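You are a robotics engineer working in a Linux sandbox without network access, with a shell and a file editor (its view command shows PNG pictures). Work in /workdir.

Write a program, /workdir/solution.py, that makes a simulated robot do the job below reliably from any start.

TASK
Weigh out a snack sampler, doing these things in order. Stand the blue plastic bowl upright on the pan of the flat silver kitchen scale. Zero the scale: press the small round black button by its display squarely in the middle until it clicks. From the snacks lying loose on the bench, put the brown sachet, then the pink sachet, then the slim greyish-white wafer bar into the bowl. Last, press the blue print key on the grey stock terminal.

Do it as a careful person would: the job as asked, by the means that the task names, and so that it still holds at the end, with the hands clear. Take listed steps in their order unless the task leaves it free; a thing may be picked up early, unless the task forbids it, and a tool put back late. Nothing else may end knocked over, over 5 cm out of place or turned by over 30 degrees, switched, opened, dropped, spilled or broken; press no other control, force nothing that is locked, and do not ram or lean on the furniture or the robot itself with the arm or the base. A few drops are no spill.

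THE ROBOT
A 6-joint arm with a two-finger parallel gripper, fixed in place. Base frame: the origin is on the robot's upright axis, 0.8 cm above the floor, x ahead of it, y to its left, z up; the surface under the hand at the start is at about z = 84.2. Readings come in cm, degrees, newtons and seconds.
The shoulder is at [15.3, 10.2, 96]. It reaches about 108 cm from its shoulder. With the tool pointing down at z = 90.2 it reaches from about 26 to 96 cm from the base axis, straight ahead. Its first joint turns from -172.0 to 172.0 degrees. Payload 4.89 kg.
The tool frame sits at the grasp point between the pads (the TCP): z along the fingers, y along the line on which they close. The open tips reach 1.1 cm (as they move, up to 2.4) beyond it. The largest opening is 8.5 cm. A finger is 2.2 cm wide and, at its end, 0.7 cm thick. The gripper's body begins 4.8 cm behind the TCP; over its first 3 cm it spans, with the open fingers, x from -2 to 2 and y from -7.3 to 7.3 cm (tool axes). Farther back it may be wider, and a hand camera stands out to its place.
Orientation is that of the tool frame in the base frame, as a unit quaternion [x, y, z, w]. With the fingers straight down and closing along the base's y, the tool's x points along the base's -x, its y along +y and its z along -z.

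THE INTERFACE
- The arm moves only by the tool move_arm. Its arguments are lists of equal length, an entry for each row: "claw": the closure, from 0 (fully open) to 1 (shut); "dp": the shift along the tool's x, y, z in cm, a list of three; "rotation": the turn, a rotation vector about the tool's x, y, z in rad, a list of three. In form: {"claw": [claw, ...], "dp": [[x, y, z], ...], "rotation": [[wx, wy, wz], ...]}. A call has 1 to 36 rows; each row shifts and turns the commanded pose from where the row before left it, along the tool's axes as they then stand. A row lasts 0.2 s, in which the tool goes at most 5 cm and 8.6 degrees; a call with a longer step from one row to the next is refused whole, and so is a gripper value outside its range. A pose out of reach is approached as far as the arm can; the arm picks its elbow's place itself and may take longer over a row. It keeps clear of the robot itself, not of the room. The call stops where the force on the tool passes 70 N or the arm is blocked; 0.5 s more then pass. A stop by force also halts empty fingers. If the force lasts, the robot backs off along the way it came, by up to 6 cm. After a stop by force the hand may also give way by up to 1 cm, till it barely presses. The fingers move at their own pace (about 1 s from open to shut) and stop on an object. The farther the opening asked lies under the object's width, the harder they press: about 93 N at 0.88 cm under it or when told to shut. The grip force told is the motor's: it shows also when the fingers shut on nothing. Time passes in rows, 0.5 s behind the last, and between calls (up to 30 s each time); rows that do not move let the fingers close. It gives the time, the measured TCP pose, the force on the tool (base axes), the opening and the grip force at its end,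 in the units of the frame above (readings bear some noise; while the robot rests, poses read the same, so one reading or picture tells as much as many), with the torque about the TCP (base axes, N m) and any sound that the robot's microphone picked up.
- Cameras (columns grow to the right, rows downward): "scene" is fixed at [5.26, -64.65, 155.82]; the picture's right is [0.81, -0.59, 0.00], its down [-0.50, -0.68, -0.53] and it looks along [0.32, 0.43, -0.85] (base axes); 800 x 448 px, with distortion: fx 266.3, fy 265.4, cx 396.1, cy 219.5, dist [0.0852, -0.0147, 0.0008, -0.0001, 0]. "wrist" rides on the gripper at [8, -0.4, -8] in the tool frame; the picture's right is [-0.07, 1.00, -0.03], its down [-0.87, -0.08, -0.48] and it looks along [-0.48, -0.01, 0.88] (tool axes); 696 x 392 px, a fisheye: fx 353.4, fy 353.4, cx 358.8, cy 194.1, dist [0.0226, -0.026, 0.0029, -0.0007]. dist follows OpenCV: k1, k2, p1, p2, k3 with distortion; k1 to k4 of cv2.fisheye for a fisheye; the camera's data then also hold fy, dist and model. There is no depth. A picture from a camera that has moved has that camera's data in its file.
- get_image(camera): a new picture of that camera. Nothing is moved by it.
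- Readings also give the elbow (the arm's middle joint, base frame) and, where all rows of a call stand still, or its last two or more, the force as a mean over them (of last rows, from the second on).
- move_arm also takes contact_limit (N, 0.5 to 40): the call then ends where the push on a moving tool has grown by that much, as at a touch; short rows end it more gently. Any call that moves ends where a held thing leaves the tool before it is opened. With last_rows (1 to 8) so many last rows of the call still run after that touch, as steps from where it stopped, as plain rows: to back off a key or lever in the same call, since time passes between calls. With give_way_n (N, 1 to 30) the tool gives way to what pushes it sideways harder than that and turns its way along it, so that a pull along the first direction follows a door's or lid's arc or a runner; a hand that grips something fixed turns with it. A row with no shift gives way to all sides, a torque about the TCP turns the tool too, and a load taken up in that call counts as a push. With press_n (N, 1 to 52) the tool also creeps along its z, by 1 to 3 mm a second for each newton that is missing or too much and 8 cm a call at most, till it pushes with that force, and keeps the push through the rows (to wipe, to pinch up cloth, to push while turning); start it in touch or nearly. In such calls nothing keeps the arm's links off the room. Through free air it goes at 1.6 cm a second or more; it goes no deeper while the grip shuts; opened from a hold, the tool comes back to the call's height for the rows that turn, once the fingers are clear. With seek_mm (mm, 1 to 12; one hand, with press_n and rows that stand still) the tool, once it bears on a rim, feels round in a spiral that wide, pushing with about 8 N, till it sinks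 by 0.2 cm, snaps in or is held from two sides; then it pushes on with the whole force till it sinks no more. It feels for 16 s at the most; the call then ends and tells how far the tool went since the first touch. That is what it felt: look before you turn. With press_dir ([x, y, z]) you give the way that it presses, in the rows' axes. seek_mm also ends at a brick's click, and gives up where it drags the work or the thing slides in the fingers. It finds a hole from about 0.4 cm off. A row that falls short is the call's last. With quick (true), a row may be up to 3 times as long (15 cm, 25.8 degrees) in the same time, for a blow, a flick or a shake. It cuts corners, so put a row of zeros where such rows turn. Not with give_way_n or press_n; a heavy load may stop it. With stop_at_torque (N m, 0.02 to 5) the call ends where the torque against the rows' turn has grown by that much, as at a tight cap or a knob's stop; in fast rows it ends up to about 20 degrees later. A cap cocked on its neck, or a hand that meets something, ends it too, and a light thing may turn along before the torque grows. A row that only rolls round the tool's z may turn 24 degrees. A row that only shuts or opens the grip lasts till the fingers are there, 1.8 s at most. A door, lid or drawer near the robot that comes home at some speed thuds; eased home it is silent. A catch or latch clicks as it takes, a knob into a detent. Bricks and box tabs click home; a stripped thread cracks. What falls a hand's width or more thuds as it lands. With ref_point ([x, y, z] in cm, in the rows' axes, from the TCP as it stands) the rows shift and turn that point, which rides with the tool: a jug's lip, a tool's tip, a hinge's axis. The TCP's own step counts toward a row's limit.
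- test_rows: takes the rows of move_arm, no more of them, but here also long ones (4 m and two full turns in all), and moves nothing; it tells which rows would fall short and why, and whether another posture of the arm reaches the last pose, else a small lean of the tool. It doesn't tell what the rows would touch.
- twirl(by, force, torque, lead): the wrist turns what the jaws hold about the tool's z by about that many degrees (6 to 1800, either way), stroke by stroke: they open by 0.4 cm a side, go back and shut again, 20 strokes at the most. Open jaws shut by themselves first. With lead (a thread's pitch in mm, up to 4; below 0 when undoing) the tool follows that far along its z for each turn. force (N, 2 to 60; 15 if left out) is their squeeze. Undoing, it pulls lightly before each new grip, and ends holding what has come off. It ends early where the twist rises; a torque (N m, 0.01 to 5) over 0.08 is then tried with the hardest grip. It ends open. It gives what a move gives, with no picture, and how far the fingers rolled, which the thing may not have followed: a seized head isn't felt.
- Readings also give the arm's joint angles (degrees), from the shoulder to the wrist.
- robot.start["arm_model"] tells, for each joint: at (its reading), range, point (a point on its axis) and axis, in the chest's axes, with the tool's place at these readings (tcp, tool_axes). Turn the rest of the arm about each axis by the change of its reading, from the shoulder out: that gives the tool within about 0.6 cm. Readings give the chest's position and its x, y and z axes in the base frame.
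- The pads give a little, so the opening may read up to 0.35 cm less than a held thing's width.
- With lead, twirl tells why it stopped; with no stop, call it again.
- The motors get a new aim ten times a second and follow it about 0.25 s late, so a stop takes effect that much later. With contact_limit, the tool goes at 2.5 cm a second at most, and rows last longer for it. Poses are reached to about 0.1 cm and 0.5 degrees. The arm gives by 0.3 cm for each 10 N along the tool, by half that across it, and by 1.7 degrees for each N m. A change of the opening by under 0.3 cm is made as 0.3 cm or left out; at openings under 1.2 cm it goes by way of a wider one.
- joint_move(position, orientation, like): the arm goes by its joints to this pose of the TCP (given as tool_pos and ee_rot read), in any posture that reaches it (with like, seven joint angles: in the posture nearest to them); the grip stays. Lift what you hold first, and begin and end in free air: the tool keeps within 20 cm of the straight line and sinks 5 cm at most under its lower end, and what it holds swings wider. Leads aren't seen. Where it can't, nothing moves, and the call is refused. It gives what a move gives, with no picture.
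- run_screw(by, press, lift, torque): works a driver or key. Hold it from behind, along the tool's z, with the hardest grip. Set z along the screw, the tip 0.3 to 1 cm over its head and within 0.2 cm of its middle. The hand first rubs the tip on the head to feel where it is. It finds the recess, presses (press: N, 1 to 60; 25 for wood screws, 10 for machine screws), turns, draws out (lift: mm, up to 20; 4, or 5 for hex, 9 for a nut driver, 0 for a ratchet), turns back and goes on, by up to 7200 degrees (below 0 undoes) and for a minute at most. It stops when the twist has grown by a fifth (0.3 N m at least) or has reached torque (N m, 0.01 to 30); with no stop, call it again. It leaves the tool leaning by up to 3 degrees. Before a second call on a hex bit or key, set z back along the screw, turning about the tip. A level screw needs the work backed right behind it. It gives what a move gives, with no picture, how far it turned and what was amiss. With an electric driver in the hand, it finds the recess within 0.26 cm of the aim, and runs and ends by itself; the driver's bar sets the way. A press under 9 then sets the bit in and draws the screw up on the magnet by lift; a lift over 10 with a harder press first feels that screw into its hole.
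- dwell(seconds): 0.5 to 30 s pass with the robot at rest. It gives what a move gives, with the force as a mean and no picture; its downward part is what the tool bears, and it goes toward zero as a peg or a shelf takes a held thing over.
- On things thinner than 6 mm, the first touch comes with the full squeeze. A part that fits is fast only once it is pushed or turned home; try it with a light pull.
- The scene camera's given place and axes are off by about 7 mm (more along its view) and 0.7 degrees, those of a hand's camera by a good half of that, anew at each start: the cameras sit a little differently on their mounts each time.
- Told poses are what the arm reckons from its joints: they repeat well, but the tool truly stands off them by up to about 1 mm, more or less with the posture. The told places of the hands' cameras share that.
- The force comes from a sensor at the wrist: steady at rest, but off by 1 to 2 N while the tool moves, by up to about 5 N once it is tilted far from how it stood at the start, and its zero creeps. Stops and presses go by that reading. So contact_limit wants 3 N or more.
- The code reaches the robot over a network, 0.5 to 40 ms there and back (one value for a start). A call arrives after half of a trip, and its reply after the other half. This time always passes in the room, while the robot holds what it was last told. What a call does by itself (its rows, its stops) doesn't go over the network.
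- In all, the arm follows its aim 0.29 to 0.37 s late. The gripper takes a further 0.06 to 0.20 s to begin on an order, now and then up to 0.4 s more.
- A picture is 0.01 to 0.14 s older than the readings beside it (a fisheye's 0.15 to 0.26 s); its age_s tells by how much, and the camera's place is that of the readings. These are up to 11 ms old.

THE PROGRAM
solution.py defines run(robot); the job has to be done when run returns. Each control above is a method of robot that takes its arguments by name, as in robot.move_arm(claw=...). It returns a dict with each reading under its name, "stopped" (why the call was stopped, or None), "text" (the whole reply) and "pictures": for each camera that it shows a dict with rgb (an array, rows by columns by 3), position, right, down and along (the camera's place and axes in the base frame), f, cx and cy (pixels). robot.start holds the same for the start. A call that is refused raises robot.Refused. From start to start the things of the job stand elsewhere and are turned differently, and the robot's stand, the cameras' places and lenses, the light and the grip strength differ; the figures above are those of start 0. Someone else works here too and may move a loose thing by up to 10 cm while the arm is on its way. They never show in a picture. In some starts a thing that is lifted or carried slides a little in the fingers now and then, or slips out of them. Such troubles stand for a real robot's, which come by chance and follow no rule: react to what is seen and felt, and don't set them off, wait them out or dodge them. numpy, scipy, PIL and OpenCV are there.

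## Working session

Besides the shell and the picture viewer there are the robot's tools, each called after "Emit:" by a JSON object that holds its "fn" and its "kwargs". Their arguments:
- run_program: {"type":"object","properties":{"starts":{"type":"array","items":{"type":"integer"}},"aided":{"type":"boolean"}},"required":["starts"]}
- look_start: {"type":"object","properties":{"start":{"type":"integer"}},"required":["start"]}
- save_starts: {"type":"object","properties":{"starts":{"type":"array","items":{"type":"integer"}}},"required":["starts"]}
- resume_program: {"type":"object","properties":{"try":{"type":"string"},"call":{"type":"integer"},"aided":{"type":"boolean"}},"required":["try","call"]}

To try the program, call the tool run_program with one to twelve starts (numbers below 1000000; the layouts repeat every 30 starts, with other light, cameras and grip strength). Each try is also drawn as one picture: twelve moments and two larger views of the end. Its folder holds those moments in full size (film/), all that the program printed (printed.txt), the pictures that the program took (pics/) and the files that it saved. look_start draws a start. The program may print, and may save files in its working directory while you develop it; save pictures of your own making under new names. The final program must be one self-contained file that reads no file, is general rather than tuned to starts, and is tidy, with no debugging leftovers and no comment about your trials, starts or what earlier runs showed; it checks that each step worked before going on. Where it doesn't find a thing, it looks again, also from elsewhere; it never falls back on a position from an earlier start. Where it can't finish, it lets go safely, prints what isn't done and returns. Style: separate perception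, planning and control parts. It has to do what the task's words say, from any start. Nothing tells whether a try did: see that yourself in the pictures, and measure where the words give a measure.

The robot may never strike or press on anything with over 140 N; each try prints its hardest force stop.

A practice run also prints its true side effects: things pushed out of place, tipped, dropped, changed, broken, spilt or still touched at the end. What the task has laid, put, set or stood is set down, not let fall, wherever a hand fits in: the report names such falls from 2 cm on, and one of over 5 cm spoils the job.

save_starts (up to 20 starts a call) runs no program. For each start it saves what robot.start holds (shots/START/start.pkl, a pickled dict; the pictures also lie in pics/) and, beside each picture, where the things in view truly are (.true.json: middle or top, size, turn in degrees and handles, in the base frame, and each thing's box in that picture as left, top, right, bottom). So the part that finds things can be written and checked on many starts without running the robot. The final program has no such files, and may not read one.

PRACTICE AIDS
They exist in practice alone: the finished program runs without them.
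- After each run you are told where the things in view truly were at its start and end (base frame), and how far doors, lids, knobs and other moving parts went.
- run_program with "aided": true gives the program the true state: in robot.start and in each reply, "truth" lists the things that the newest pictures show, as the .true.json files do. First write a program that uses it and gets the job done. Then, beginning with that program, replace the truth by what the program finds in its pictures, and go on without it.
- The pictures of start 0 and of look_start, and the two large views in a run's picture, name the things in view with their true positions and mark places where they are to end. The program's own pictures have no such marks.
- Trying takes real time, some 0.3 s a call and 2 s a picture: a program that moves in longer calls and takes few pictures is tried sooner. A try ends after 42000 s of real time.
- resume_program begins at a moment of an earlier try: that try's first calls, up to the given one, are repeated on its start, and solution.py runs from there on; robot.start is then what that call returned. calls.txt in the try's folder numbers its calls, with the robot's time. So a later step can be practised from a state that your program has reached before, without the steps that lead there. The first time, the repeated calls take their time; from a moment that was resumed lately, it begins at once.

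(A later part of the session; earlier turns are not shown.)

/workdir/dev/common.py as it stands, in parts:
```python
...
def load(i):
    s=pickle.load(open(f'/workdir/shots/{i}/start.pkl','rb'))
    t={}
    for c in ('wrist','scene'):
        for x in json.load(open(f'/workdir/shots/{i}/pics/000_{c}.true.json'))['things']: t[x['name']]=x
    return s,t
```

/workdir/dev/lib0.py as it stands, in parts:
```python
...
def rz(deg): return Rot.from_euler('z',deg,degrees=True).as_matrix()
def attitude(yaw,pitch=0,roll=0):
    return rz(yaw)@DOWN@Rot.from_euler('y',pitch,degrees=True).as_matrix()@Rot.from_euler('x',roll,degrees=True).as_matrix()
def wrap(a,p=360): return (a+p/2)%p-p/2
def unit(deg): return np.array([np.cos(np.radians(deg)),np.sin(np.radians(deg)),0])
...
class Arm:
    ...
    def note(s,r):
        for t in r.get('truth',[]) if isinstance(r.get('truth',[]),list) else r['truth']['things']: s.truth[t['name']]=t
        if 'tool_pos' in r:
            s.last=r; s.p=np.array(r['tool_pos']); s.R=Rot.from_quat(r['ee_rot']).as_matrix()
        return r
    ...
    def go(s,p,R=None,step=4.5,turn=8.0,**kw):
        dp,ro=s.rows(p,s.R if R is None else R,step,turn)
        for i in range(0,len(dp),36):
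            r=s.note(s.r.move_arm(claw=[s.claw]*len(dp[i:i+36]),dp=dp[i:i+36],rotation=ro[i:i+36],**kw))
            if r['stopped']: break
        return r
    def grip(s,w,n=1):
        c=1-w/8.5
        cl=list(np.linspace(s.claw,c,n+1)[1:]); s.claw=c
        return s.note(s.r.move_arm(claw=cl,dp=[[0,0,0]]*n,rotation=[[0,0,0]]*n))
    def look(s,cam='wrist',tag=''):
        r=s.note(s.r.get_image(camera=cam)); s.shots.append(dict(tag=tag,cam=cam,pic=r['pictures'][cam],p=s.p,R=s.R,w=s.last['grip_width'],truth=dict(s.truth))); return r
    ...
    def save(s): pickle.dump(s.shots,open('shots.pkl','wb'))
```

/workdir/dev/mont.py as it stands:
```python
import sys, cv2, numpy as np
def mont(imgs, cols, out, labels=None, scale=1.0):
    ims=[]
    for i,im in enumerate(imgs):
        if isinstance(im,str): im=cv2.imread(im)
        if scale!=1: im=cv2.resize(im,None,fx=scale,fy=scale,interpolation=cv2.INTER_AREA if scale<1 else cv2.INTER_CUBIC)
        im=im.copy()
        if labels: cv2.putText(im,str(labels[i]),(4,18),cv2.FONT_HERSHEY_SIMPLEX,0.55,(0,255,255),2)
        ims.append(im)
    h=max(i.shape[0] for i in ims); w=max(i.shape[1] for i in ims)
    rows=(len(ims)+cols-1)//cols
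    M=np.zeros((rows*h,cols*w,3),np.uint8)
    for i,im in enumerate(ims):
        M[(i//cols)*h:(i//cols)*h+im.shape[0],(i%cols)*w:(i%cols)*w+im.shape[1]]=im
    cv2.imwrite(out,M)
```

View /workdir/view/a.png

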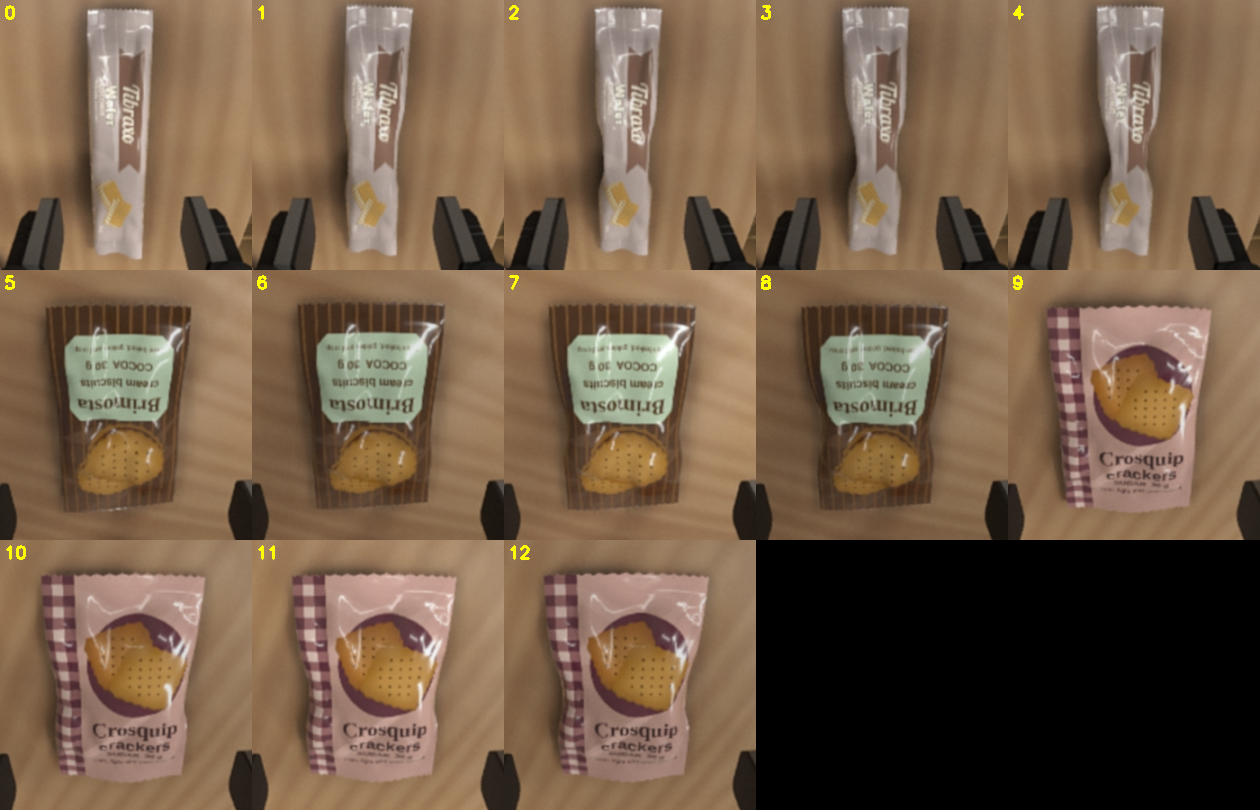

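```bash
cd /workdir; cat > dev/e4.py <<'E'
def near_yaw(y,ref,p=180): return ref+wrap(y-ref,p)
def run(robot):
    a=Arm(robot); T=a.truth
    rng=np.random.default_rng(int(abs(a.p[0]*1000)))
    for cam in ('scene','wrist'): a.shots.append(dict(tag='start',cam=cam,pic=robot.start['pictures'][cam],p=a.p,R=a.R,w=8.5,truth=dict(T)))
    w=robot.start['pictures']['wrist']; cp=a.R.T@(w['position']-a.p); ax=a.R.T@(w['along']*np.cos(0.17)-w['down']*np.sin(0.17))
    def aim(c,dist,R): return np.array(c)-R@(cp+ax*dist)
    def azi(c): return np.degrees(np.arctan2(c[1],c[0]))
    def lean(c): return float(np.clip((np.hypot(*c[:2])-80)*1.5,0,25))
    z0=T['plastic bowl']['foot_top_z'][0]
    for n in ('plastic bowl','coconut wafer bar','sugar cracker sachet','print key','cocoa biscuit sachet','kitchen scale pan'):
        if n not in T: continue
        c=np.array(T[n].get('centre',T[n].get('top'))); az=azi(c); L=-lean(c)
        a.go(a.p*[1,1,0]+[0,0,max(a.p[2],z0+18)])
        a.go(aim(c+np.r_[rng.normal(0,1.5,2),0],36,attitude(az,L)),attitude(az,L)); a.look(tag='high '+n)
        c=np.array(T[n].get('centre',T[n].get('top')))
        if 'pan' in n: break
        yaw=near_yaw(T[n]['yaw']+90,az) if 'bowl' not in n and 'key' not in n else az
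        R=attitude(az,L/2)@rz(az-yaw)
        a.go(c-R[:,2]*(16 if 'bowl' in n else 9)+np.r_[rng.normal(0,.3,2),0],R); a.look(tag='close '+n)
    b=np.array(T['kitchen scale tare button']['handles'][0]); az=azi(b)
    for dy,pitch,roll,h in ((0,0,0,20),(0,-20,0,10),(90,0,0,10),(45,0,20,12),(-45,0,-20,12),(-90,0,0,10),(0,15,0,10)):
        R=attitude(az+dy,pitch,roll); a.go(b-R[:,2]*h,R); a.look(tag='cal')
    a.save()
    a.grip(0); R=attitude(az); a.go(b+[0,0,5],R)
    off=np.r_[rng.choice([0,0.3,0.6])*unit(rng.choice([0,90]))]; a.go(b+R@off+[0,0,3],R)
    out=[]
    r=a.go(a.p-[0,0,1.5],step=0.1,contact_limit=3); out.append((3,round(float(a.p[2]-b[2]),2),r.get('heard')))
    for f in (4,7,12):
        r=a.note(robot.move_arm(claw=[1]*5,dp=[[0,0,0]]*5,rotation=[[0,0,0]]*5,press_n=f)); out.append((r['wrist_force'][2],round(float(a.p[2]-b[2]),2),r.get('heard')))
    a.go(b+[0,0,10]); print(off,out)
E
cat dev/lib0.py dev/e4.py > solution.py
```

```text
(no output)
```

Emit:
{"fn": "run_program", "kwargs": {"starts": [60,61,62,63,65,66,67,68,69,70,71,72], "aided": true}}

```text
start 60: the program ran to its end; ended at 61 s after 50 calls; force stops 0; side effects: none; picture: runs/007_start60/film.png
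truly, at the start (base frame, cm): plastic bowl middle [48.7, -7.2, 87.2], turned -127.0 degrees; kitchen scale pan top [40.3, -40.9, 86.0], turned -132.0 degrees; kitchen scale tare button middle [28.9, -38.1, 86.1], slid to -0.0 (shut 0.0, open 0.2); cocoa biscuit sachet middle [16.3, -68.9, 85.0], turned 121.0 degrees; sugar cracker sachet middle [66.6, 10.7, 85.0], turned 36.0 degrees; coconut wafer bar middle [60.0, -12.6, 85.1], turned -59.0 degrees; print key middle [77.9, -44.6, 88.5], slid to -0.0 (shut 0.0, open 0.3); kitchen scale middle [39.0, -39.7, 85.1], turned -132.0 degrees; checked cloth middle [66.4, -36.0, 86.2], its own corners [[73.3, -44.1, 84.4], [61.7, -45.0, 84.5], [56.8, -27.5, 84.4], [77.9, -36.3, 88.6]], 36% lying open; scanner trigger middle [45.9, -65.6, 87.5], slid to -0.0 (shut 0.0, open 0.4); barcode scanner middle [44.4, -64.3, 87.5], turned -154.0 degrees; save key middle [80.9, -40.8, 88.5], slid to -0.0 (shut 0.0, open 0.3)
truly, at the end (base frame, cm): plastic bowl middle [48.7, -7.2, 87.2], turned -127.0 degrees; kitchen scale pan top [40.3, -40.9, 86.0], turned -132.0 degrees; kitchen scale tare button middle [28.9, -38.1, 86.1], slid to -0.0 (shut 0.0, open 0.2); cocoa biscuit sachet middle [16.3, -68.9, 85.0], turned 121.0 degrees; sugar cracker sachet middle [66.6, 10.7, 85.0], turned 36.0 degrees; coconut wafer bar middle [60.0, -12.6, 85.1], turned -59.0 degrees; print key middle [77.9, -44.6, 88.5], slid to -0.0 (shut 0.0, open 0.3); kitchen scale middle [39.0, -39.7, 85.1], turned -132.0 degrees; scanner trigger middle [45.9, -65.6, 87.5], slid to -0.0 (shut 0.0, open 0.4); barcode scanner middle [44.4, -64.3, 87.5], turned -154.0 degrees; checked cloth middle [66.4, -36.0, 86.2], its own corners [[73.3, -44.1, 84.4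], [61.7, -45.0, 84.5], [56.8, -27.5, 84.4], [77.9, -36.3, 88.6]], 36% lying open; chocolate wafer box middle [33.7, -76.0, 85.8], turned -131.0 degrees
truly, parts that move: kitchen scale tare button slides from 0 (shut) to 2 (open) mm: -0 at the start, -0 to 2 on the way, -0 at the end; print key slides from 0 (shut) to 3 (open) mm: -0 at the start, -0 to -0 on the way, -0 at the end; scanner trigger slides from 0 (shut) to 4 (open) mm: -0 at the start, -0 to -0 on the way, -0 at the end; save key slides from 0 (shut) to 3 (open) mm: -0 at the start, -0 to -0 on the way, -0 at the end; clear key slides from 0 (shut) to 3 (open) mm: -0 at the start, -0 to -0 on the way, -0 at the end; minus key slides from 0 (shut) to 3 (open) mm: -0 at the start, -0 to -0 on the way, -0 at the end; plus key slides from 0 (shut) to 3 (open) mm: -0 at the start, -0 to -0 on the way, -0 at the end; terminal power switch slides from 0 (shut) to 16 (open) mm: 16 at the start, 16 to 16 on the way, 16 at the end
[0. 0. 0.] [(3, 2.24, 'click'), (3.5, 2.21, None), (7.1, 2.17, None), (10.8, 2.16, None)]

start 61: the program ran to its end; ended at 65 s after 50 calls; force stops 0; side effects: none; picture: runs/007_start61/film.png
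truly, at the start (base frame, cm): plastic bowl middle [54.2, -11.3, 87.4], turned -21.0 degrees; kitchen scale pan top [42.4, -37.1, 86.1], turned -137.0 degrees; kitchen scale tare button middle [31.3, -33.1, 86.2], slid to -0.0 (shut 0.0, open 0.2); cocoa biscuit sachet middle [11.7, -63.7, 85.2], turned -125.0 degrees; sugar cracker sachet middle [80.4, 24.8, 85.2], turned -55.0 degrees; coconut wafer bar middle [59.0, 2.4, 85.2], turned -156.0 degrees; print key middle [80.2, -43.5, 88.6], slid to -0.0 (shut 0.0, open 0.3); kitchen scale middle [41.1, -35.7, 85.2], turned -137.0 degrees; scanner trigger middle [48.6, -60.4, 87.6], slid to -0.0 (shut 0.0, open 0.4); barcode scanner middle [46.6, -60.0, 87.6], turned -125.0 degrees; chocolate wafer box middle [33.8, -75.5, 85.9], turned -142.0 degrees; checked cloth middle [69.4, -34.1, 86.4], its own corners [[75.6, -42.7, 84.6], [64.0, -42.7, 84.7], [60.4, -24.9, 84.6], [80.8, -35.2, 88.7]], 36% lying open
truly, at the end (base frame, cm): plastic bowl middle [54.2, -11.3, 87.4], turned -21.0 degrees; kitchen scale pan top [42.4, -37.1, 86.1], turned -137.0 degrees; kitchen scale tare button middle [31.3, -33.1, 86.2], slid to -0.0 (shut 0.0, open 0.2); cocoa biscuit sachet middle [11.7, -63.7, 85.2], turned -125.0 degrees; print key middle [80.2, -43.5, 88.6], slid to -0.0 (shut 0.0, open 0.3); kitchen scale middle [41.1, -35.7, 85.2], turned -137.0 degrees; scanner trigger middle [48.6, -60.4, 87.6], slid to -0.0 (shut 0.0, open 0.4); barcode scanner middle [46.6, -60.0, 87.6], turned -125.0 degrees; checked cloth middle [69.4, -34.1, 86.4], its own corners [[75.6, -42.7, 84.6], [64.0, -42.7, 84.7], [60.4, -24.9, 84.6], [80.8, -35.2, 88.7]], 36% lying open; chocolate wafer box middle [33.8, -75.5, 85.9], turned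 -142.0 degrees
truly, parts that move: kitchen scale tare button slides from 0 (shut) to 2 (open) mm: -0 at the start, -0 to 0.8 on the way, -0 at the end; print key slides from 0 (shut) to 3 (open) mm: -0 at the start, -0 to -0 on the way, -0 at the end; scanner trigger slides from 0 (shut) to 4 (open) mm: -0 at the start, -0 to -0 on the way, -0 at the end; save key slides from 0 (shut) to 3 (open) mm: -0 at the start, -0 to -0 on the way, -0 at the end; clear key slides from 0 (shut) to 3 (open) mm: -0 at the start, -0 to -0 on the way, -0 at the end; plus key slides from 0 (shut) to 3 (open) mm: -0 at the start, -0 to -0 on the way, -0 at the end; minus key slides from 0 (shut) to 3 (open) mm: -0 at the start, -0 to -0 on the way, -0 at the end; terminal mode slider slides from 0 (shut) to 16 (open) mm: 0 at the start, 0 to 0 on the way, 0 at the end
[0.3 0.  0. ] [(3, 2.37, None), (3.0, 2.36, None), (7.6, 2.34, None), (12.7, 2.27, None)]

start 62: the program ran to its end; ended at 59 s after 50 calls; force stops 0; side effects: none; picture: runs/007_start62/film.png
truly, at the start (base frame, cm): plastic bowl middle [52.7, -15.7, 88.6], turned 40.0 degrees; kitchen scale pan top [35.6, -38.1, 87.3], turned -138.0 degrees; kitchen scale tare button middle [24.6, -34.0, 87.4], slid to -0.0 (shut 0.0, open 0.2); cocoa biscuit sachet middle [9.4, -51.6, 86.4], turned -7.0 degrees; sugar cracker sachet middle [82.6, 17.0, 86.4], turned -39.0 degrees; coconut wafer bar middle [80.1, -6.0, 86.4], turned 124.0 degrees; print key middle [71.8, -48.8, 89.8], slid to -0.0 (shut 0.0, open 0.3); kitchen scale middle [34.4, -36.7, 86.4], turned -138.0 degrees; scanner trigger middle [43.8, -58.1, 88.8], slid to -0.0 (shut 0.0, open 0.4); barcode scanner middle [41.7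, -58.0, 88.8], turned -116.0 degrees; checked cloth middle [61.9, -38.5, 87.6], its own corners [[67.3, -47.6, 85.8], [55.7, -46.6, 85.9], [53.8, -28.5, 85.8], [73.1, -40.7, 89.9]], 36% lying open
truly, at the end (base frame, cm): plastic bowl middle [52.7, -15.7, 88.6], turned 40.0 degrees; kitchen scale pan top [35.6, -38.1, 87.3], turned -138.0 degrees; kitchen scale tare button middle [24.6, -34.0, 87.4], slid to -0.0 (shut 0.0, open 0.2); cocoa biscuit sachet middle [9.4, -51.6, 86.4], turned -7.0 degrees; sugar cracker sachet middle [82.6, 17.0, 86.4], turned -39.0 degrees; coconut wafer bar middle [80.1, -6.0, 86.4], turned 124.0 degrees; print key middle [71.8, -48.8, 89.8], slid to -0.0 (shut 0.0, open 0.3); kitchen scale middle [34.4, -36.7, 86.4], turned -138.0 degrees; scanner trigger middle [43.8, -58.1, 88.8], slid to -0.0 (shut 0.0, open 0.4); barcode scanner middle [41.7, -58.0, 88.8], turned -116.0 degrees; checked cloth middle [61.9, -38.5, 87.6], its own corners [[67.3, -47.6, 85.8], [55.7, -46.6, 85.9], [53.8, -28.5, 85.8], [73.1, -40.7, 89.9]], 36% lying open; chocolate wafer box middle [29.0, -73.2, 87.1], turned -146.0 degrees
truly, parts that move: kitchen scale tare button slides from 0 (shut) to 2 (open) mm: -0 at the start, -0 to 2 on the way, -0 at the end; print key slides from 0 (shut) to 3 (open) mm: -0 at the start, -0 to -0 on the way, -0 at the end; scanner trigger slides from 0 (shut) to 4 (open) mm: -0 at the start, -0 to -0 on the way, -0 at the end; clear key slides from 0 (shut) to 3 (open) mm: -0 at the start, -0 to -0 on the way, -0 at the end; save key slides from 0 (shut) to 3 (open) mm: -0 at the start, -0 to -0 on the way, -0 at the end; minus key slides from 0 (shut) to 3 (open) mm: -0 at the start, -0 to -0 on the way, -0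 at the end; plus key slides from 0 (shut) to 3 (open) mm: -0 at the start, -0 to -0 on the way, -0 at the end; printer lid turns from 0 (shut) to 105 (open) degrees: -0 at the start, -0 to -0 on the way, -0 at the end
[0. 0. 0.] [(3, 2.22, 'click'), (3.1, 2.2, None), (6.2, 2.19, None), (14.2, 2.18, None)]

start 63: the program ran to its end; ended at 59 s after 50 calls; force stops 0; side effects: none; picture: runs/007_start63/film.png
truly, at the start (base frame, cm): plastic bowl middle [45.2, -17.6, 87.4], turned 96.0 degrees; kitchen scale pan top [37.9, -39.7, 86.1], turned -134.0 degrees; kitchen scale tare button middle [26.6, -36.4, 86.2], slid to -0.0 (shut 0.0, open 0.2); cocoa biscuit sachet middle [7.9, -56.0, 85.1], turned -61.0 degrees; sugar cracker sachet middle [91.3, 14.3, 85.1], turned -53.0 degrees; coconut wafer bar middle [58.5, -3.3, 85.2], turned 60.0 degrees; print key middle [74.9, -47.0, 88.6], slid to -0.0 (shut 0.0, open 0.3); vanilla wafer box middle [80.6, -17.6, 85.9], turned -151.0 degrees; checked cloth middle [64.1, -37.5, 86.3], its own corners [[70.3, -46.1, 84.6], [58.6, -46.1, 84.7], [55.2, -28.2, 84.6], [75.5, -38.7, 88.7]], 36% lying open
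truly, at the end (base frame, cm): plastic bowl middle [45.2, -17.6, 87.4], turned 96.0 degrees; kitchen scale pan top [37.9, -39.7, 86.1], turned -134.0 degrees; kitchen scale tare button middle [26.6, -36.4, 86.2], slid to -0.0 (shut 0.0, open 0.2); cocoa biscuit sachet middle [7.9, -56.0, 85.1], turned -61.0 degrees; sugar cracker sachet middle [91.3, 14.3, 85.1], turned -53.0 degrees; coconut wafer bar middle [58.5, -3.3, 85.2], turned 60.0 degrees; print key middle [74.9, -47.0, 88.6], slid to -0.0 (shut 0.0, open 0.3); kitchen scale middle [36.6, -38.5, 85.2], turned -134.0 degrees; chocolate wafer box middle [26.2, -69.5, 85.9], turned -91.0 degrees; scanner trigger middle [48.2, -63.1, 87.6], slid to -0.0 (shut 0.0, open 0.4); barcode scanner middle [46.4, -62.2, 87.6], turned -140.0 degrees; checked cloth middle [64.1, -37.5, 86.3], its own corners [[70.3, -46.1, 84.6], [58.6, -46.1, 84.7], [55.2, -28.2, 84.6], [75.5, -38.7, 88.7]], 36% lying open
truly, parts that move: kitchen scale tare button slides from 0 (shut) to 2 (open) mm: -0 at the start, -0 to 2 on the way, -0 at the end; print key slides from 0 (shut) to 3 (open) mm: -0 at the start, -0 to -0 on the way, -0 at the end; save key slides from 0 (shut) to 3 (open) mm: -0 at the start, -0 to -0 on the way, -0 at the end; clear key slides from 0 (shut) to 3 (open) mm: -0 at the start, -0 to -0 on the way, -0 at the end; ink pad lid turns from 0 (shut) to 170 (open) degrees: -0 at the start, -0 to -0 on the way, -0 at the end; plus key slides from 0 (shut) to 3 (open) mm: -0 at the start, -0 to -0 on the way, -0 at the end; minus key slides from 0 (shut) to 3 (open) mm: -0 at the start, -0 to -0 on the way, -0 at the end; terminal mode slider slides from 0 (shut) to 16 (open) mm: 0 at the start, 0 to 0 on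 the way, 0 at the end
[0.  0.3 0. ] [(3, 2.23, 'click'), (3.6, 2.22, None), (9.1, 2.21, None), (11.8, 2.2, None)]

start 65: the program ran to its end; ended at 60 s after 50 calls; force stops 0; side effects: none; picture: runs/007_start65/film.png
truly, at the start (base frame, cm): plastic bowl middle [42.9, -21.4, 87.6], turned -24.0 degrees; kitchen scale pan top [36.3, -42.1, 86.3], turned -132.0 degrees; kitchen scale tare button middle [24.9, -39.3, 86.4], slid to -0.0 (shut 0.0, open 0.2); cocoa biscuit sachet middle [16.0, -49.8, 85.3], turned 69.0 degrees; sugar cracker sachet middle [92.0, 5.4, 85.3], turned 31.0 degrees; coconut wafer bar middle [53.9, -4.0, 85.4], turned 31.0 degrees; print key middle [73.6, -48.5, 88.8], slid to -0.0 (shut 0.0, open 0.3)
truly, at the end (base frame, cm): plastic bowl middle [42.9, -21.4, 87.6], turned -24.0 degrees; kitchen scale pan top [36.3, -42.1, 86.3], turned -132.0 degrees; kitchen scale tare button middle [24.9, -39.3, 86.4], slid to -0.0 (shut 0.0, open 0.2); cocoa biscuit sachet middle [16.0, -49.8, 85.3], turned 69.0 degrees; sugar cracker sachet middle [92.0, 5.4, 85.3], turned 31.0 degrees; coconut wafer bar middle [53.9, -4.0, 85.4], turned 31.0 degrees; print key middle [73.6, -48.5, 88.8], slid to -0.0 (shut 0.0, open 0.3); kitchen scale middle [35.0, -40.9, 85.4], turned -132.0 degrees; barcode scanner middle [42.5, -64.3, 87.8], turned -153.0 degrees; checked cloth middle [62.6, -39.2, 86.5], its own corners [[69.0, -47.7, 84.8], [57.4, -48.0, 84.9], [53.5, -30.2, 84.8], [74.0, -40.2, 88.9]], 36% lying open; chocolate wafer box middle [23.9, -79.8, 86.1], turned -133.0 degrees
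truly, parts that move: kitchen scale tare button slides from 0 (shut) to 2 (open) mm: -0 at the start, -0 to 2 on the way, -0 at the end; print key slides from 0 (shut) to 3 (open) mm: -0 at the start, -0 to -0 on the way, -0 at the end; save key slides from 0 (shut) to 3 (open) mm: -0 at the start, -0 to -0 on the way, -0 at the end; clear key slides from 0 (shut) to 3 (open) mm: -0 at the start, -0 to -0 on the way, -0 at the end; ink pad lid turns from 0 (shut) to 170 (open) degrees: -0 at the start, -0 to -0 on the way, -0 at the end; plus key slides from 0 (shut) to 3 (open) mm: -0 at the start, -0 to -0 on the way, -0 at the end; minus key slides from 0 (shut) to 3 (open) mm: -0 at the start, -0 to -0 on the way, -0 at the end; terminal mode slider slides from 0 (shut) to 16 (open) mm: 0 at the start, 0 to 0 on the way, 0 at the end
[0. 0. 0.] [(3, 2.43, None), (3.6, 2.42, None), (6.3, 2.32, 'click'), (11.3, 2.21, None)]

start 66: the program ran to its end; ended at 62 s after 50 calls; force stops 0; side effects: none; picture: runs/007_start66/film.png
truly, at the start (base frame, cm): plastic bowl middle [46.3, -20.1, 88.5], turned 44.0 degrees; kitchen scale pan top [41.0, -41.3, 87.2], turned -130.0 degrees; kitchen scale tare button middle [29.5, -38.7, 87.3], slid to -0.0 (shut 0.0, open 0.2); cocoa biscuit sachet middle [12.2, -59.4, 86.3], turned 162.0 degrees; sugar cracker sachet middle [79.0, 14.3, 86.3], turned -164.0 degrees; coconut wafer bar middle [65.5, -12.3, 86.3], turned 161.0 degrees; print key middle [78.1, -47.2, 89.7], slid to -0.0 (shut 0.0, open 0.3)
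truly, at the end (base frame, cm): plastic bowl middle [46.3, -20.1, 88.5], turned 44.0 degrees; kitchen scale pan top [41.0, -41.3, 87.2], turned -130.0 degrees; kitchen scale tare button middle [29.5, -38.7, 87.3], slid to -0.0 (shut 0.0, open 0.2); cocoa biscuit sachet middle [12.2, -59.4, 86.3], turned 162.0 degrees; sugar cracker sachet middle [79.0, 14.3, 86.3], turned -164.0 degrees; coconut wafer bar middle [65.5, -12.3, 86.3], turned 161.0 degrees; print key middle [78.1, -47.2, 89.7], slid to -0.0 (shut 0.0, open 0.3); kitchen scale middle [39.6, -40.1, 86.3], turned -130.0 degrees; scanner trigger middle [48.0, -63.8, 88.7], slid to -0.0 (shut 0.0, open 0.4); barcode scanner middle [46.1, -64.4, 88.7], turned -97.0 degrees; chocolate wafer box middle [26.6, -74.0, 87.0], turned -115.0 degrees; checked cloth middle [67.2, -37.9, 87.5], its own corners [[73.5, -46.4, 85.7], [61.9, -46.5, 85.8], [58.2, -28.7, 85.7], [78.6, -38.9, 89.8]], 36% lying open
truly, parts that move: kitchen scale tare button slides from 0 (shut) to 2 (open) mm: -0 at the start, -0 to 2 on the way, -0 at the end; print key slides from 0 (shut) to 3 (open) mm: -0 at the start, -0 to -0 on the way, -0 at the end; save key slides from 0 (shut) to 3 (open) mm: -0 at the start, -0 to -0 on the way, -0 at the end; clear key slides from 0 (shut) to 3 (open) mm: -0 at the start, -0 to -0 on the way, -0 at the end; minus key slides from 0 (shut) to 3 (open) mm: -0 at the start, -0 to -0 on the way, -0 at the end; plus key slides from 0 (shut) to 3 (open) mm: -0 at the start, -0 to -0 on the way, -0 at the end; ink pad lid turns from 0 (shut) to 170 (open) degrees: -0 at the start, -0 to -0 on the way, -0 at the end; printer lid turns from 0 (shut) to 105 (open) degrees: -0 at the start, -0 to -0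 on the way, -0 at the end
[0.  0.3 0. ] [(3, 2.29, 'click'), (2.9, 2.24, None), (6.2, 2.23, None), (10.9, 2.22, None)]

start 67: the program ran to its end; ended at 63 s after 50 calls; force stops 0; side effects: none; picture: runs/007_start67/film.png
truly, at the start (base frame, cm): plastic bowl middle [53.6, -24.0, 87.1], turned -91.0 degrees; kitchen scale pan top [37.7, -46.4, 85.8], turned -135.0 degrees; kitchen scale tare button middle [26.5, -42.9, 85.9], slid to -0.0 (shut 0.0, open 0.2); cocoa biscuit sachet middle [16.2, -64.4, 84.9], turned -143.0 degrees; sugar cracker sachet middle [89.5, -0.8, 84.9], turned -132.0 degrees; coconut wafer bar middle [64.5, -2.4, 84.9], turned -26.0 degrees; print key middle [75.1, -55.1, 88.3], slid to -0.0 (shut 0.0, open 0.3); kitchen scale middle [36.4, -45.2, 84.9], turned -135.0 degrees; scanner trigger middle [48.0, -69.0, 87.3], slid to -0.0 (shut 0.0, open 0.4); barcode scanner middle [46.5, -67.7, 87.3], turned -156.0 degrees; chocolate wafer box middle [23.0, -79.4, 85.6], turned -84.0 degrees; checked cloth middle [64.8, -45.2, 86.1], its own corners [[70.6, -54.1, 84.3], [58.9, -53.5, 84.4], [56.4, -35.5, 84.3], [76.1, -46.9, 88.4]], 36% lying open
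truly, at the end (base frame, cm): plastic bowl middle [53.6, -24.0, 87.1], turned -91.0 degrees; kitchen scale pan top [37.7, -46.4, 85.8], turned -135.0 degrees; kitchen scale tare button middle [26.5, -42.9, 85.9], slid to -0.0 (shut 0.0, open 0.2); cocoa biscuit sachet middle [16.2, -64.4, 84.9], turned -143.0 degrees; sugar cracker sachet middle [89.5, -0.8, 84.9], turned -132.0 degrees; coconut wafer bar middle [64.5, -2.4, 84.9], turned -26.0 degrees; print key middle [75.1, -55.1, 88.3], slid to -0.0 (shut 0.0, open 0.3); kitchen scale middle [36.4, -45.2, 84.9], turned -135.0 degrees; scanner trigger middle [48.0, -69.0, 87.3], slid to -0.0 (shut 0.0, open 0.4); barcode scanner middle [46.5, -67.7, 87.3], turned -156.0 degrees; chocolate wafer box middle [23.0, -79.4, 85.6], turned -84.0 degrees; checked cloth middle [64.8, -45.2, 86.1], its own corners [[70.6, -54.1, 84.3], [58.9, -53.5, 84.4], [56.4, -35.5, 84.3], [76.1, -46.9, 88.4]], 36% lying open
truly, parts that move: kitchen scale tare button slides from 0 (shut) to 2 (open) mm: -0 at the start, -0 to 2 on the way, -0 at the end; print key slides from 0 (shut) to 3 (open) mm: -0 at the start, -0 to -0 on the way, -0 at the end; scanner trigger slides from 0 (shut) to 4 (open) mm: -0 at the start, -0 to -0 on the way, -0 at the end; save key slides from 0 (shut) to 3 (open) mm: -0 at the start, -0 to -0 on the way, -0 at the end; clear key slides from 0 (shut) to 3 (open) mm: -0 at the start, -0 to -0 on the way, -0 at the end; minus key slides from 0 (shut) to 3 (open) mm: -0 at the start, -0 to -0 on the way, -0 at the end; plus key slides from 0 (shut) to 3 (open) mm: -0 at the start, -0 to -0 on the way, -0 at the end; ink pad lid turns from 0 (shut) to 170 (open) degrees: -0 at the start, -0 to -0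 on the way, -0 at the end
[0.  0.6 0. ] [(3, 2.37, 'click'), (3.7, 2.33, None), (6.0, 2.19, 'click'), (11.6, 2.16, None)]

start 68: the program ran to its end; ended at 64 s after 50 calls; force stops 0; side effects: none; picture: runs/007_start68/film.png
truly, at the start (base frame, cm): plastic bowl middle [47.1, -19.7, 87.1], turned 83.0 degrees; kitchen scale pan top [33.3, -42.8, 85.8], turned -139.0 degrees; kitchen scale tare button middle [22.3, -38.5, 86.0], slid to -0.0 (shut 0.0, open 0.2); cocoa biscuit sachet middle [0.8, -52.9, 84.9], turned 163.0 degrees; sugar cracker sachet middle [77.0, 13.3, 84.9], turned 151.0 degrees; coconut wafer bar middle [59.4, -13.5, 84.9], turned -124.0 degrees; print key middle [69.8, -54.1, 88.4], slid to -0.0 (shut 0.0, open 0.3); vanilla wafer box middle [73.7, -23.9, 85.6], turned 177.0 degrees; stock card middle [88.3, -16.9, 84.1], turned 135.0 degrees
truly, at the end (base frame, cm): plastic bowl middle [47.1, -19.7, 87.1], turned 83.0 degrees; kitchen scale pan top [33.3, -42.8, 85.8], turned -139.0 degrees; kitchen scale tare button middle [22.3, -38.5, 86.0], slid to -0.0 (shut 0.0, open 0.2); cocoa biscuit sachet middle [0.8, -52.9, 84.9], turned 163.0 degrees; sugar cracker sachet middle [77.0, 13.3, 84.9], turned 151.0 degrees; coconut wafer bar middle [59.4, -13.5, 84.9], turned -124.0 degrees; print key middle [69.8, -54.1, 88.4], slid to -0.0 (shut 0.0, open 0.3); kitchen scale middle [32.1, -41.4, 84.9], turned -139.0 degrees; barcode scanner middle [38.4, -69.1, 87.3], turned 176.0 degrees; checked cloth middle [60.1, -43.6, 86.1], its own corners [[65.4, -52.8, 84.3], [53.8, -51.6, 84.4], [52.2, -33.5, 84.3], [71.3, -46.0, 88.5]], 36% lying open; chocolate wafer box middle [16.9, -79.9, 85.6],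 turned -131.0 degrees
truly, parts that move: kitchen scale tare button slides from 0 (shut) to 2 (open) mm: -0 at the start, -0 to 2 on the way, -0 at the end; print key slides from 0 (shut) to 3 (open) mm: -0 at the start, -0 to -0 on the way, -0 at the end; save key slides from 0 (shut) to 3 (open) mm: -0 at the start, -0 to -0 on the way, -0 at the end; clear key slides from 0 (shut) to 3 (open) mm: -0 at the start, -0 to -0 on the way, -0 at the end; minus key slides from 0 (shut) to 3 (open) mm: -0 at the start, -0 to -0 on the way, -0 at the end; plus key slides from 0 (shut) to 3 (open) mm: -0 at the start, -0 to -0 on the way, -0 at the end; terminal mode slider slides from 0 (shut) to 16 (open) mm: 0 at the start, 0 to 0 on the way, 0 at the end; terminal power switch slides from 0 (shut) to 16 (open) mm: 16 at the start, 16 to 16 on the way, 16 at the end
[0. 0. 0.] [(3, 2.37, 'click'), (3.2, 2.26, None), (6.4, 2.21, None), (11.0, 2.2, None)]

start 69: the program ran to its end; ended at 59 s after 50 calls; force stops 0; side effects: none; picture: runs/007_start69/film.png
truly, at the start (base frame, cm): plastic bowl middle [43.6, -21.6, 87.9], turned 152.0 degrees; kitchen scale pan top [38.3, -41.2, 86.7], turned -134.0 degrees; kitchen scale tare button middle [27.0, -38.0, 86.8], slid to -0.0 (shut 0.0, open 0.2); cocoa biscuit sachet middle [10.3, -64.2, 85.7], turned 34.0 degrees; sugar cracker sachet middle [87.2, 11.8, 85.7], turned 82.0 degrees; coconut wafer bar middle [70.7, -9.2, 85.8], turned 151.0 degrees; print key middle [75.6, -49.5, 89.2], slid to -0.0 (shut 0.0, open 0.3)
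truly, at the end (base frame, cm): plastic bowl middle [43.6, -21.6, 87.9], turned 152.0 degrees; kitchen scale pan top [38.3, -41.2, 86.7], turned -134.0 degrees; kitchen scale tare button middle [27.0, -38.0, 86.8], slid to -0.0 (shut 0.0, open 0.2); cocoa biscuit sachet middle [10.3, -64.2, 85.7], turned 34.0 degrees; sugar cracker sachet middle [87.2, 11.8, 85.7], turned 82.0 degrees; coconut wafer bar middle [70.7, -9.2, 85.8], turned 151.0 degrees; print key middle [75.6, -49.5, 89.2], slid to -0.0 (shut 0.0, open 0.3); kitchen scale middle [37.0, -40.0, 85.8], turned -134.0 degrees; chocolate wafer box middle [29.0, -73.5, 86.5], turned -160.0 degrees; scanner trigger middle [47.9, -67.6, 88.2], slid to -0.0 (shut 0.0, open 0.4); barcode scanner middle [46.2, -66.4, 88.2], turned -149.0 degrees; checked cloth middle [65.0, -39.9, 86.9], its own corners [[71.0, -48.6, 85.1], [59.4, -48.4, 85.2], [56.2, -30.5, 85.1], [76.4, -41.2, 89.3]], 36% lying open
truly, parts that move: kitchen scale tare button slides from 0 (shut) to 2 (open) mm: -0 at the start, -0 to 2 on the way, -0 at the end; print key slides from 0 (shut) to 3 (open) mm: -0 at the start, -0 to -0 on the way, -0 at the end; clear key slides from 0 (shut) to 3 (open) mm: -0 at the start, -0 to -0 on the way, -0 at the end; save key slides from 0 (shut) to 3 (open) mm: -0 at the start, -0 to -0 on the way, -0 at the end; minus key slides from 0 (shut) to 3 (open) mm: -0 at the start, -0 to -0 on the way, -0 at the end; plus key slides from 0 (shut) to 3 (open) mm: -0 at the start, -0 to -0 on the way, -0 at the end; ink pad lid turns from 0 (shut) to 170 (open) degrees: -0 at the start, -0 to -0 on the way, -0 at the end; terminal mode slider slides from 0 (shut) to 16 (open) mm: 0 at the start, 0 to 0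 on the way, 0 at the end
[0. 0. 0.] [(3, 2.34, 'click'), (3.4, 2.22, None), (6.1, 2.18, None), (11.1, 2.17, None)]

start 70: the program ran to its end; ended at 62 s after 50 calls; force stops 0; side effects: none; picture: runs/007_start70/film.png
truly, at the start (base frame, cm): plastic bowl middle [53.2, -16.6, 88.9], turned 66.0 degrees; kitchen scale pan top [39.7, -42.6, 87.7], turned -129.0 degrees; kitchen scale tare button middle [28.1, -40.4, 87.8], slid to -0.0 (shut 0.0, open 0.2); cocoa biscuit sachet middle [8.8, -57.3, 86.7], turned 1.0 degrees; sugar cracker sachet middle [83.9, 18.0, 86.7], turned -99.0 degrees; coconut wafer bar middle [73.3, 4.1, 86.8], turned -125.0 degrees; print key middle [78.1, -49.5, 90.2], slid to -0.0 (shut 0.0, open 0.3); vanilla wafer box middle [80.9, -21.1, 87.5], turned -173.0 degrees
truly, at the end (base frame, cm): plastic bowl middle [53.2, -16.6, 88.9], turned 66.0 degrees; kitchen scale pan top [39.7, -42.6, 87.7], turned -129.0 degrees; kitchen scale tare button middle [28.1, -40.4, 87.8], slid to -0.0 (shut 0.0, open 0.2); cocoa biscuit sachet middle [8.8, -57.3, 86.7], turned 1.0 degrees; sugar cracker sachet middle [83.9, 18.0, 86.7], turned -99.0 degrees; coconut wafer bar middle [73.3, 4.1, 86.8], turned -125.0 degrees; print key middle [78.1, -49.5, 90.2], slid to -0.0 (shut 0.0, open 0.3); kitchen scale middle [38.3, -41.5, 86.8], turned -129.0 degrees; chocolate wafer box middle [31.7, -73.2, 87.5], turned -116.0 degrees; barcode scanner middle [49.2, -64.6, 89.2], turned -131.0 degrees; checked cloth middle [67.1, -40.2, 87.9], its own corners [[73.5, -48.7, 86.1], [61.8, -48.9, 86.2], [58.1, -31.2, 86.1], [78.5, -41.2, 90.3]], 36% lying open
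truly, parts that move: kitchen scale tare button slides from 0 (shut) to 2 (open) mm: -0 at the start, -0 to 1.4 on the way, -0 at the end; print key slides from 0 (shut) to 3 (open) mm: -0 at the start, -0 to -0 on the way, -0 at the end; clear key slides from 0 (shut) to 3 (open) mm: -0 at the start, -0 to -0 on the way, -0 at the end; save key slides from 0 (shut) to 3 (open) mm: -0 at the start, -0 to -0 on the way, -0 at the end; plus key slides from 0 (shut) to 3 (open) mm: -0 at the start, -0 to -0 on the way, -0 at the end; minus key slides from 0 (shut) to 3 (open) mm: -0 at the start, -0 to -0 on the way, -0 at the end; terminal power switch slides from 0 (shut) to 16 (open) mm: 16 at the start, 16 to 16 on the way, 16 at the end; printer lid turns from 0 (shut) to 105 (open) degrees: -0 at the start, -0 to -0 on the way, -0 at the end
[0.  0.6 0. ] [(3, 2.41, None), (3.4, 2.4, None), (6.2, 2.36, None), (11.2, 2.24, 'click')]

start 71: the program ran to its end; ended at 58 s after 50 calls; force stops 0; side effects: none; picture: runs/007_start71/film.png
truly, at the start (base frame, cm): plastic bowl middle [47.0, -16.9, 88.1], turned -149.0 degrees; kitchen scale pan top [30.7, -43.7, 86.9], turned -139.0 degrees; kitchen scale tare button middle [19.7, -39.5, 87.0], slid to -0.0 (shut 0.0, open 0.2); cocoa biscuit sachet middle [9.0, -44.1, 85.9], turned -12.0 degrees; sugar cracker sachet middle [71.4, -12.9, 85.9], turned 130.0 degrees; coconut wafer bar middle [55.5, -6.9, 86.0], turned -124.0 degrees; print key middle [67.4, -54.9, 89.4], slid to -0.0 (shut 0.0, open 0.3); checked cloth middle [57.7, -44.3, 87.1], its own corners [[62.9, -53.6, 85.3], [51.3, -52.3, 85.4], [49.9, -34.2, 85.3], [68.9, -46.8, 89.5]], 36% lying open; vanilla wafer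 box middle [76.0, -29.1, 86.7], turned -136.0 degrees; kitchen scale middle [29.5, -42.4, 86.0], turned -139.0 degrees
truly, at the end (base frame, cm): plastic bowl middle [47.0, -16.9, 88.1], turned -149.0 degrees; kitchen scale pan top [30.7, -43.7, 86.9], turned -139.0 degrees; kitchen scale tare button middle [19.7, -39.5, 87.0], slid to -0.0 (shut 0.0, open 0.2); cocoa biscuit sachet middle [9.0, -44.1, 85.9], turned -12.0 degrees; sugar cracker sachet middle [71.4, -12.9, 85.9], turned 130.0 degrees; coconut wafer bar middle [55.5, -6.9, 86.0], turned -124.0 degrees; print key middle [67.4, -54.9, 89.4], slid to -0.0 (shut 0.0, open 0.3); kitchen scale middle [29.5, -42.4, 86.0], turned -139.0 degrees; scanner trigger middle [39.4, -67.4, 88.4], slid to -0.0 (shut 0.0, open 0.4); barcode scanner middle [38.4, -65.6, 88.4], turned -174.0 degrees; checked cloth middle [57.7, -44.3, 87.1], its own corners [[62.9, -53.6, 85.3], [51.3, -52.3, 85.4], [49.9, -34.2, 85.3], [68.9, -46.8, 89.5]], 36% lying open; chocolate wafer box middle [15.4, -78.3, 86.7], turned -102.0 degrees
truly, parts that move: kitchen scale tare button slides from 0 (shut) to 2 (open) mm: -0 at the start, -0 to 2 on the way, -0 at the end; print key slides from 0 (shut) to 3 (open) mm: -0 at the start, -0 to -0 on the way, -0 at the end; clear key slides from 0 (shut) to 3 (open) mm: -0 at the start, -0 to -0 on the way, -0 at the end; save key slides from 0 (shut) to 3 (open) mm: -0 at the start, -0 to -0 on the way, -0 at the end; ink pad lid turns from 0 (shut) to 170 (open) degrees: -0 at the start, -0 to -0 on the way, -0 at the end; plus key slides from 0 (shut) to 3 (open) mm: -0 at the start, -0 to -0 on the way, -0 at the end; minus key slides from 0 (shut) to 3 (open) mm: -0 at the start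, -0 to -0 on the way, -0 at the end; terminal mode slider slides from 0 (shut) to 16 (open) mm: 0 at the start, 0 to 0 on the way, 0 at the end
[0.  0.6 0. ] [(3, 2.37, None), (3.7, 2.31, None), (5.9, 2.22, 'click'), (10.9, 2.15, None)]

start 72: the program ran to its end; ended at 63 s after 50 calls; force stops 0; side effects: none; picture: runs/007_start72/film.png
truly, at the start (base frame, cm): plastic bowl middle [51.7, -22.1, 87.9], turned 34.0 degrees; kitchen scale pan top [38.2, -40.2, 86.7], turned -137.0 degrees; kitchen scale tare button middle [27.1, -36.4, 86.8], slid to -0.0 (shut 0.0, open 0.2); cocoa biscuit sachet middle [11.9, -46.9, 85.7], turned 23.0 degrees; sugar cracker sachet middle [95.7, 3.6, 85.7], turned 25.0 degrees; coconut wafer bar middle [63.5, -7.8, 85.8], turned 172.0 degrees; print key middle [75.8, -51.0, 89.2], slid to -0.0 (shut 0.0, open 0.3); kitchen scale middle [37.0, -38.9, 85.8], turned -137.0 degrees; chocolate wafer box middle [26.4, -71.3, 86.5], turned -175.0 degrees
truly, at the end (base frame, cm): plastic bowl middle [51.7, -22.1, 87.9], turned 34.0 degrees; kitchen scale pan top [38.2, -40.2, 86.7], turned -137.0 degrees; kitchen scale tare button middle [27.1, -36.4, 86.8], slid to -0.0 (shut 0.0, open 0.2); cocoa biscuit sachet middle [11.9, -46.9, 85.7], turned 23.0 degrees; sugar cracker sachet middle [95.7, 3.6, 85.7], turned 25.0 degrees; coconut wafer bar middle [63.5, -7.8, 85.8], turned 172.0 degrees; print key middle [75.8, -51.0, 89.2], slid to -0.0 (shut 0.0, open 0.3); kitchen scale middle [37.0, -38.9, 85.8], turned -137.0 degrees; chocolate wafer box middle [26.4, -71.3, 86.5], turned -175.0 degrees; scanner trigger middle [48.8, -65.2, 88.2], slid to -0.0 (shut 0.0, open 0.4); barcode scanner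 middle [47.9, -63.4, 88.2], turned -176.0 degrees; checked cloth middle [65.8, -40.6, 86.9], its own corners [[71.3, -49.8, 85.2], [59.7, -48.8, 85.2], [57.7, -30.7, 85.2], [77.1, -42.8, 89.3]], 36% lying open
truly, parts that move: kitchen scale tare button slides from 0 (shut) to 2 (open) mm: -0 at the start, -0 to 2 on the way, -0 at the end; print key slides from 0 (shut) to 3 (open) mm: -0 at the start, -0 to -0 on the way, -0 at the end; save key slides from 0 (shut) to 3 (open) mm: -0 at the start, -0 to -0 on the way, -0 at the end; clear key slides from 0 (shut) to 3 (open) mm: -0 at the start, -0 to -0 on the way, -0 at the end; plus key slides from 0 (shut) to 3 (open) mm: -0 at the start, -0 to -0 on the way, -0 at the end; minus key slides from 0 (shut) to 3 (open) mm: -0 at the start, -0 to -0 on the way, -0 at the end; ink pad lid turns from 0 (shut) to 170 (open) degrees: -0 at the start, -0 to -0 on the way, -0 at the end; terminal mode slider slides from 0 (shut) to 16 (open) mm: 0 at the start, 0 to 0 on the way, 0 at the end
[0.  0.3 0. ] [(3, 2.23, 'click'), (5.8, 2.19, None), (6.1, 2.19, None), (11.5, 2.18, None)]
```

```bash
cd /workdir; cat > dev/e5.py <<'E'
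def run(robot):
    a=Arm(robot); T=a.truth
    cam=robot.start['pictures']['scene']['position']; print(cam)
    a.go([45,-10,125],attitude(-90)); a.go([45,-10,125],attitude(-90,-80)); a.look(); a.save(); a.go([45,-20,115],attitude(-50))
    b=np.array(T['kitchen scale tare button']['handles'][0]); sy=T['kitchen scale pan']['yaw']+90
    a.grip(0); a.go(b+[0,0,8],attitude(sy))
    for dy in (0,45,90):
        R=attitude(sy+dy); 
        for axis,offs in ((0,(-0.9,-0.6,-0.45,-0.3,-0.15,0,0.15,0.3,0.45,0.6,0.9)),(90,(-1.2,-0.9,-0.6,-0.3,0.3,0.6,0.9,1.2))):
            out=[]
            for o in offs:
                p=b+R@(o*unit(axis))
                a.go(p+[0,0,3],R); a.go(p+[0,0,2.55],R)
                r=a.note(robot.move_arm(claw=[1]*5,dp=[[0,0,0]]*5,rotation=[[0,0,0]]*5,press_n=8)); out.append(f"{o}:{a.p[2]-b[2]:.2f}{'C' if r.get('heard') else '-'}")
                a.go(p+[0,0,3],R)
            print(dy,axis,' '.join(out))
    a.go(b+[0,0,10])
E
cat dev/lib0.py dev/e5.py > solution.py
```

```text
(no output)
```

Emit:
{"fn": "run_program", "kwargs": {"starts": [3], "aided": true}}

```text
start 3: the program ran to its end; ended at 251 s after 235 calls; force stops 0; side effects: none; picture: runs/008_start3/film.png
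truly, at the start (base frame, cm): plastic bowl middle [45.2, -17.6, 87.4], turned 96.0 degrees; kitchen scale pan top [37.9, -39.7, 86.1], turned -134.0 degrees; kitchen scale tare button middle [26.6, -36.4, 86.2], slid to -0.0 (shut 0.0, open 0.2); cocoa biscuit sachet middle [7.9, -56.0, 85.1], turned -61.0 degrees; sugar cracker sachet middle [91.3, 14.3, 85.1], turned -53.0 degrees; coconut wafer bar middle [58.5, -3.3, 85.2], turned 60.0 degrees; print key middle [74.9, -47.0, 88.6], slid to -0.0 (shut 0.0, open 0.3); kitchen scale middle [36.6, -38.5, 85.2], turned -134.0 degrees; chocolate wafer box middle [26.2, -69.5, 85.9], turned -91.0 degrees
truly, at the end (base frame, cm): plastic bowl middle [45.2, -17.6, 87.4], turned 96.0 degrees; kitchen scale pan top [37.9, -39.7, 86.1], turned -134.0 degrees; kitchen scale tare button middle [26.7, -36.4, 86.2], slid to -0.0 (shut 0.0, open 0.2); cocoa biscuit sachet middle [7.9, -56.0, 85.1], turned -61.0 degrees; sugar cracker sachet middle [91.3, 14.3, 85.1], turned -53.0 degrees; coconut wafer bar middle [58.5, -3.3, 85.2], turned 60.0 degrees; print key middle [74.9, -47.0, 88.6], slid to -0.0 (shut 0.0, open 0.3); kitchen scale middle [36.6, -38.5, 85.2], turned -134.0 degrees; chocolate wafer box middle [26.2, -69.5, 85.9], turned -91.0 degrees; scanner trigger middle [48.2, -63.1, 87.6], slid to -0.0 (shut 0.0, open 0.4); barcode scanner middle [46.4, -62.2, 87.6], turned -140.0 degrees; checked cloth middle [64.1, -37.5, 86.3], its own corners [[70.3, -46.1, 84.6], [58.6, -46.1, 84.7], [55.3, -28.2, 84.6], [75.5, -38.7, 88.7]], 36% lying open
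truly, parts that move: kitchen scale tare button slides from 0 (shut) to 2 (open) mm: -0 at the start, -0 to 2 on the way, -0 at the end; print key slides from 0 (shut) to 3 (open) mm: -0 at the start, -0 to -0 on the way, -0 at the end; scanner trigger slides from 0 (shut) to 4 (open) mm: -0 at the start, -0 to -0 on the way, -0 at the end; top bench drawer slides from 0 (shut) to 495 (open) mm: 0 at the start, 0 to 0 on the way, 0 at the end
[ 39.87 -64.72 139.86]
0 0 -0.9:2.24C -0.6:2.26C -0.45:2.24C -0.3:2.24C -0.15:2.25C 0:2.23C 0.15:2.23C 0.3:2.25C 0.45:2.25C 0.6:2.24C 0.9:2.25C
0 90 -1.2:2.21C -0.9:2.24C -0.6:2.24C -0.3:2.25C 0.3:2.26C 0.6:2.25C 0.9:2.24C 1.2:2.22C
45 0 -0.9:2.27C -0.6:2.24C -0.45:2.27C -0.3:2.25C -0.15:2.26C 0:2.26C 0.15:2.25C 0.3:2.28C 0.45:2.25C 0.6:2.26C 0.9:2.25C
45 90 -1.2:2.22C -0.9:2.22C -0.6:2.24C -0.3:2.25C 0.3:2.25C 0.6:2.25C 0.9:2.22C 1.2:2.22C
90 0 -0.9:2.24C -0.6:2.25C -0.45:2.26C -0.3:2.25C -0.15:2.25C 0:2.24C 0.15:2.26C 0.3:2.23C 0.45:2.26C 0.6:2.26C 0.9:2.24C
90 90 -1.2:2.21C -0.9:2.23C -0.6:2.26C -0.3:2.25C 0.3:2.25C 0.6:2.22C 0.9:2.22C 1.2:2.21C
```

```bash
cd /workdir; python3 - <<'E'
import sys,glob; sys.path.insert(0,'dev')
from mont import *
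import pickle
S=pickle.load(open(sorted(glob.glob('runs/*_start3'))[-1]+'/shots.pkl','rb'))
ims=[S[0]['pic']['rgb'][...,::-1]]
for d in sorted(glob.glob('runs/007_*'))[:3]:
    S=pickle.load(open(d+'/shots.pkl','rb'))
    ims+=[s['pic']['rgb'][...,::-1] for s in S if s['tag']=='cal' or 'pan' in s['tag']]
mont(ims[:24],4,'view/a.png',list(range(24)),0.55)
E
```

```text
(no output)
```

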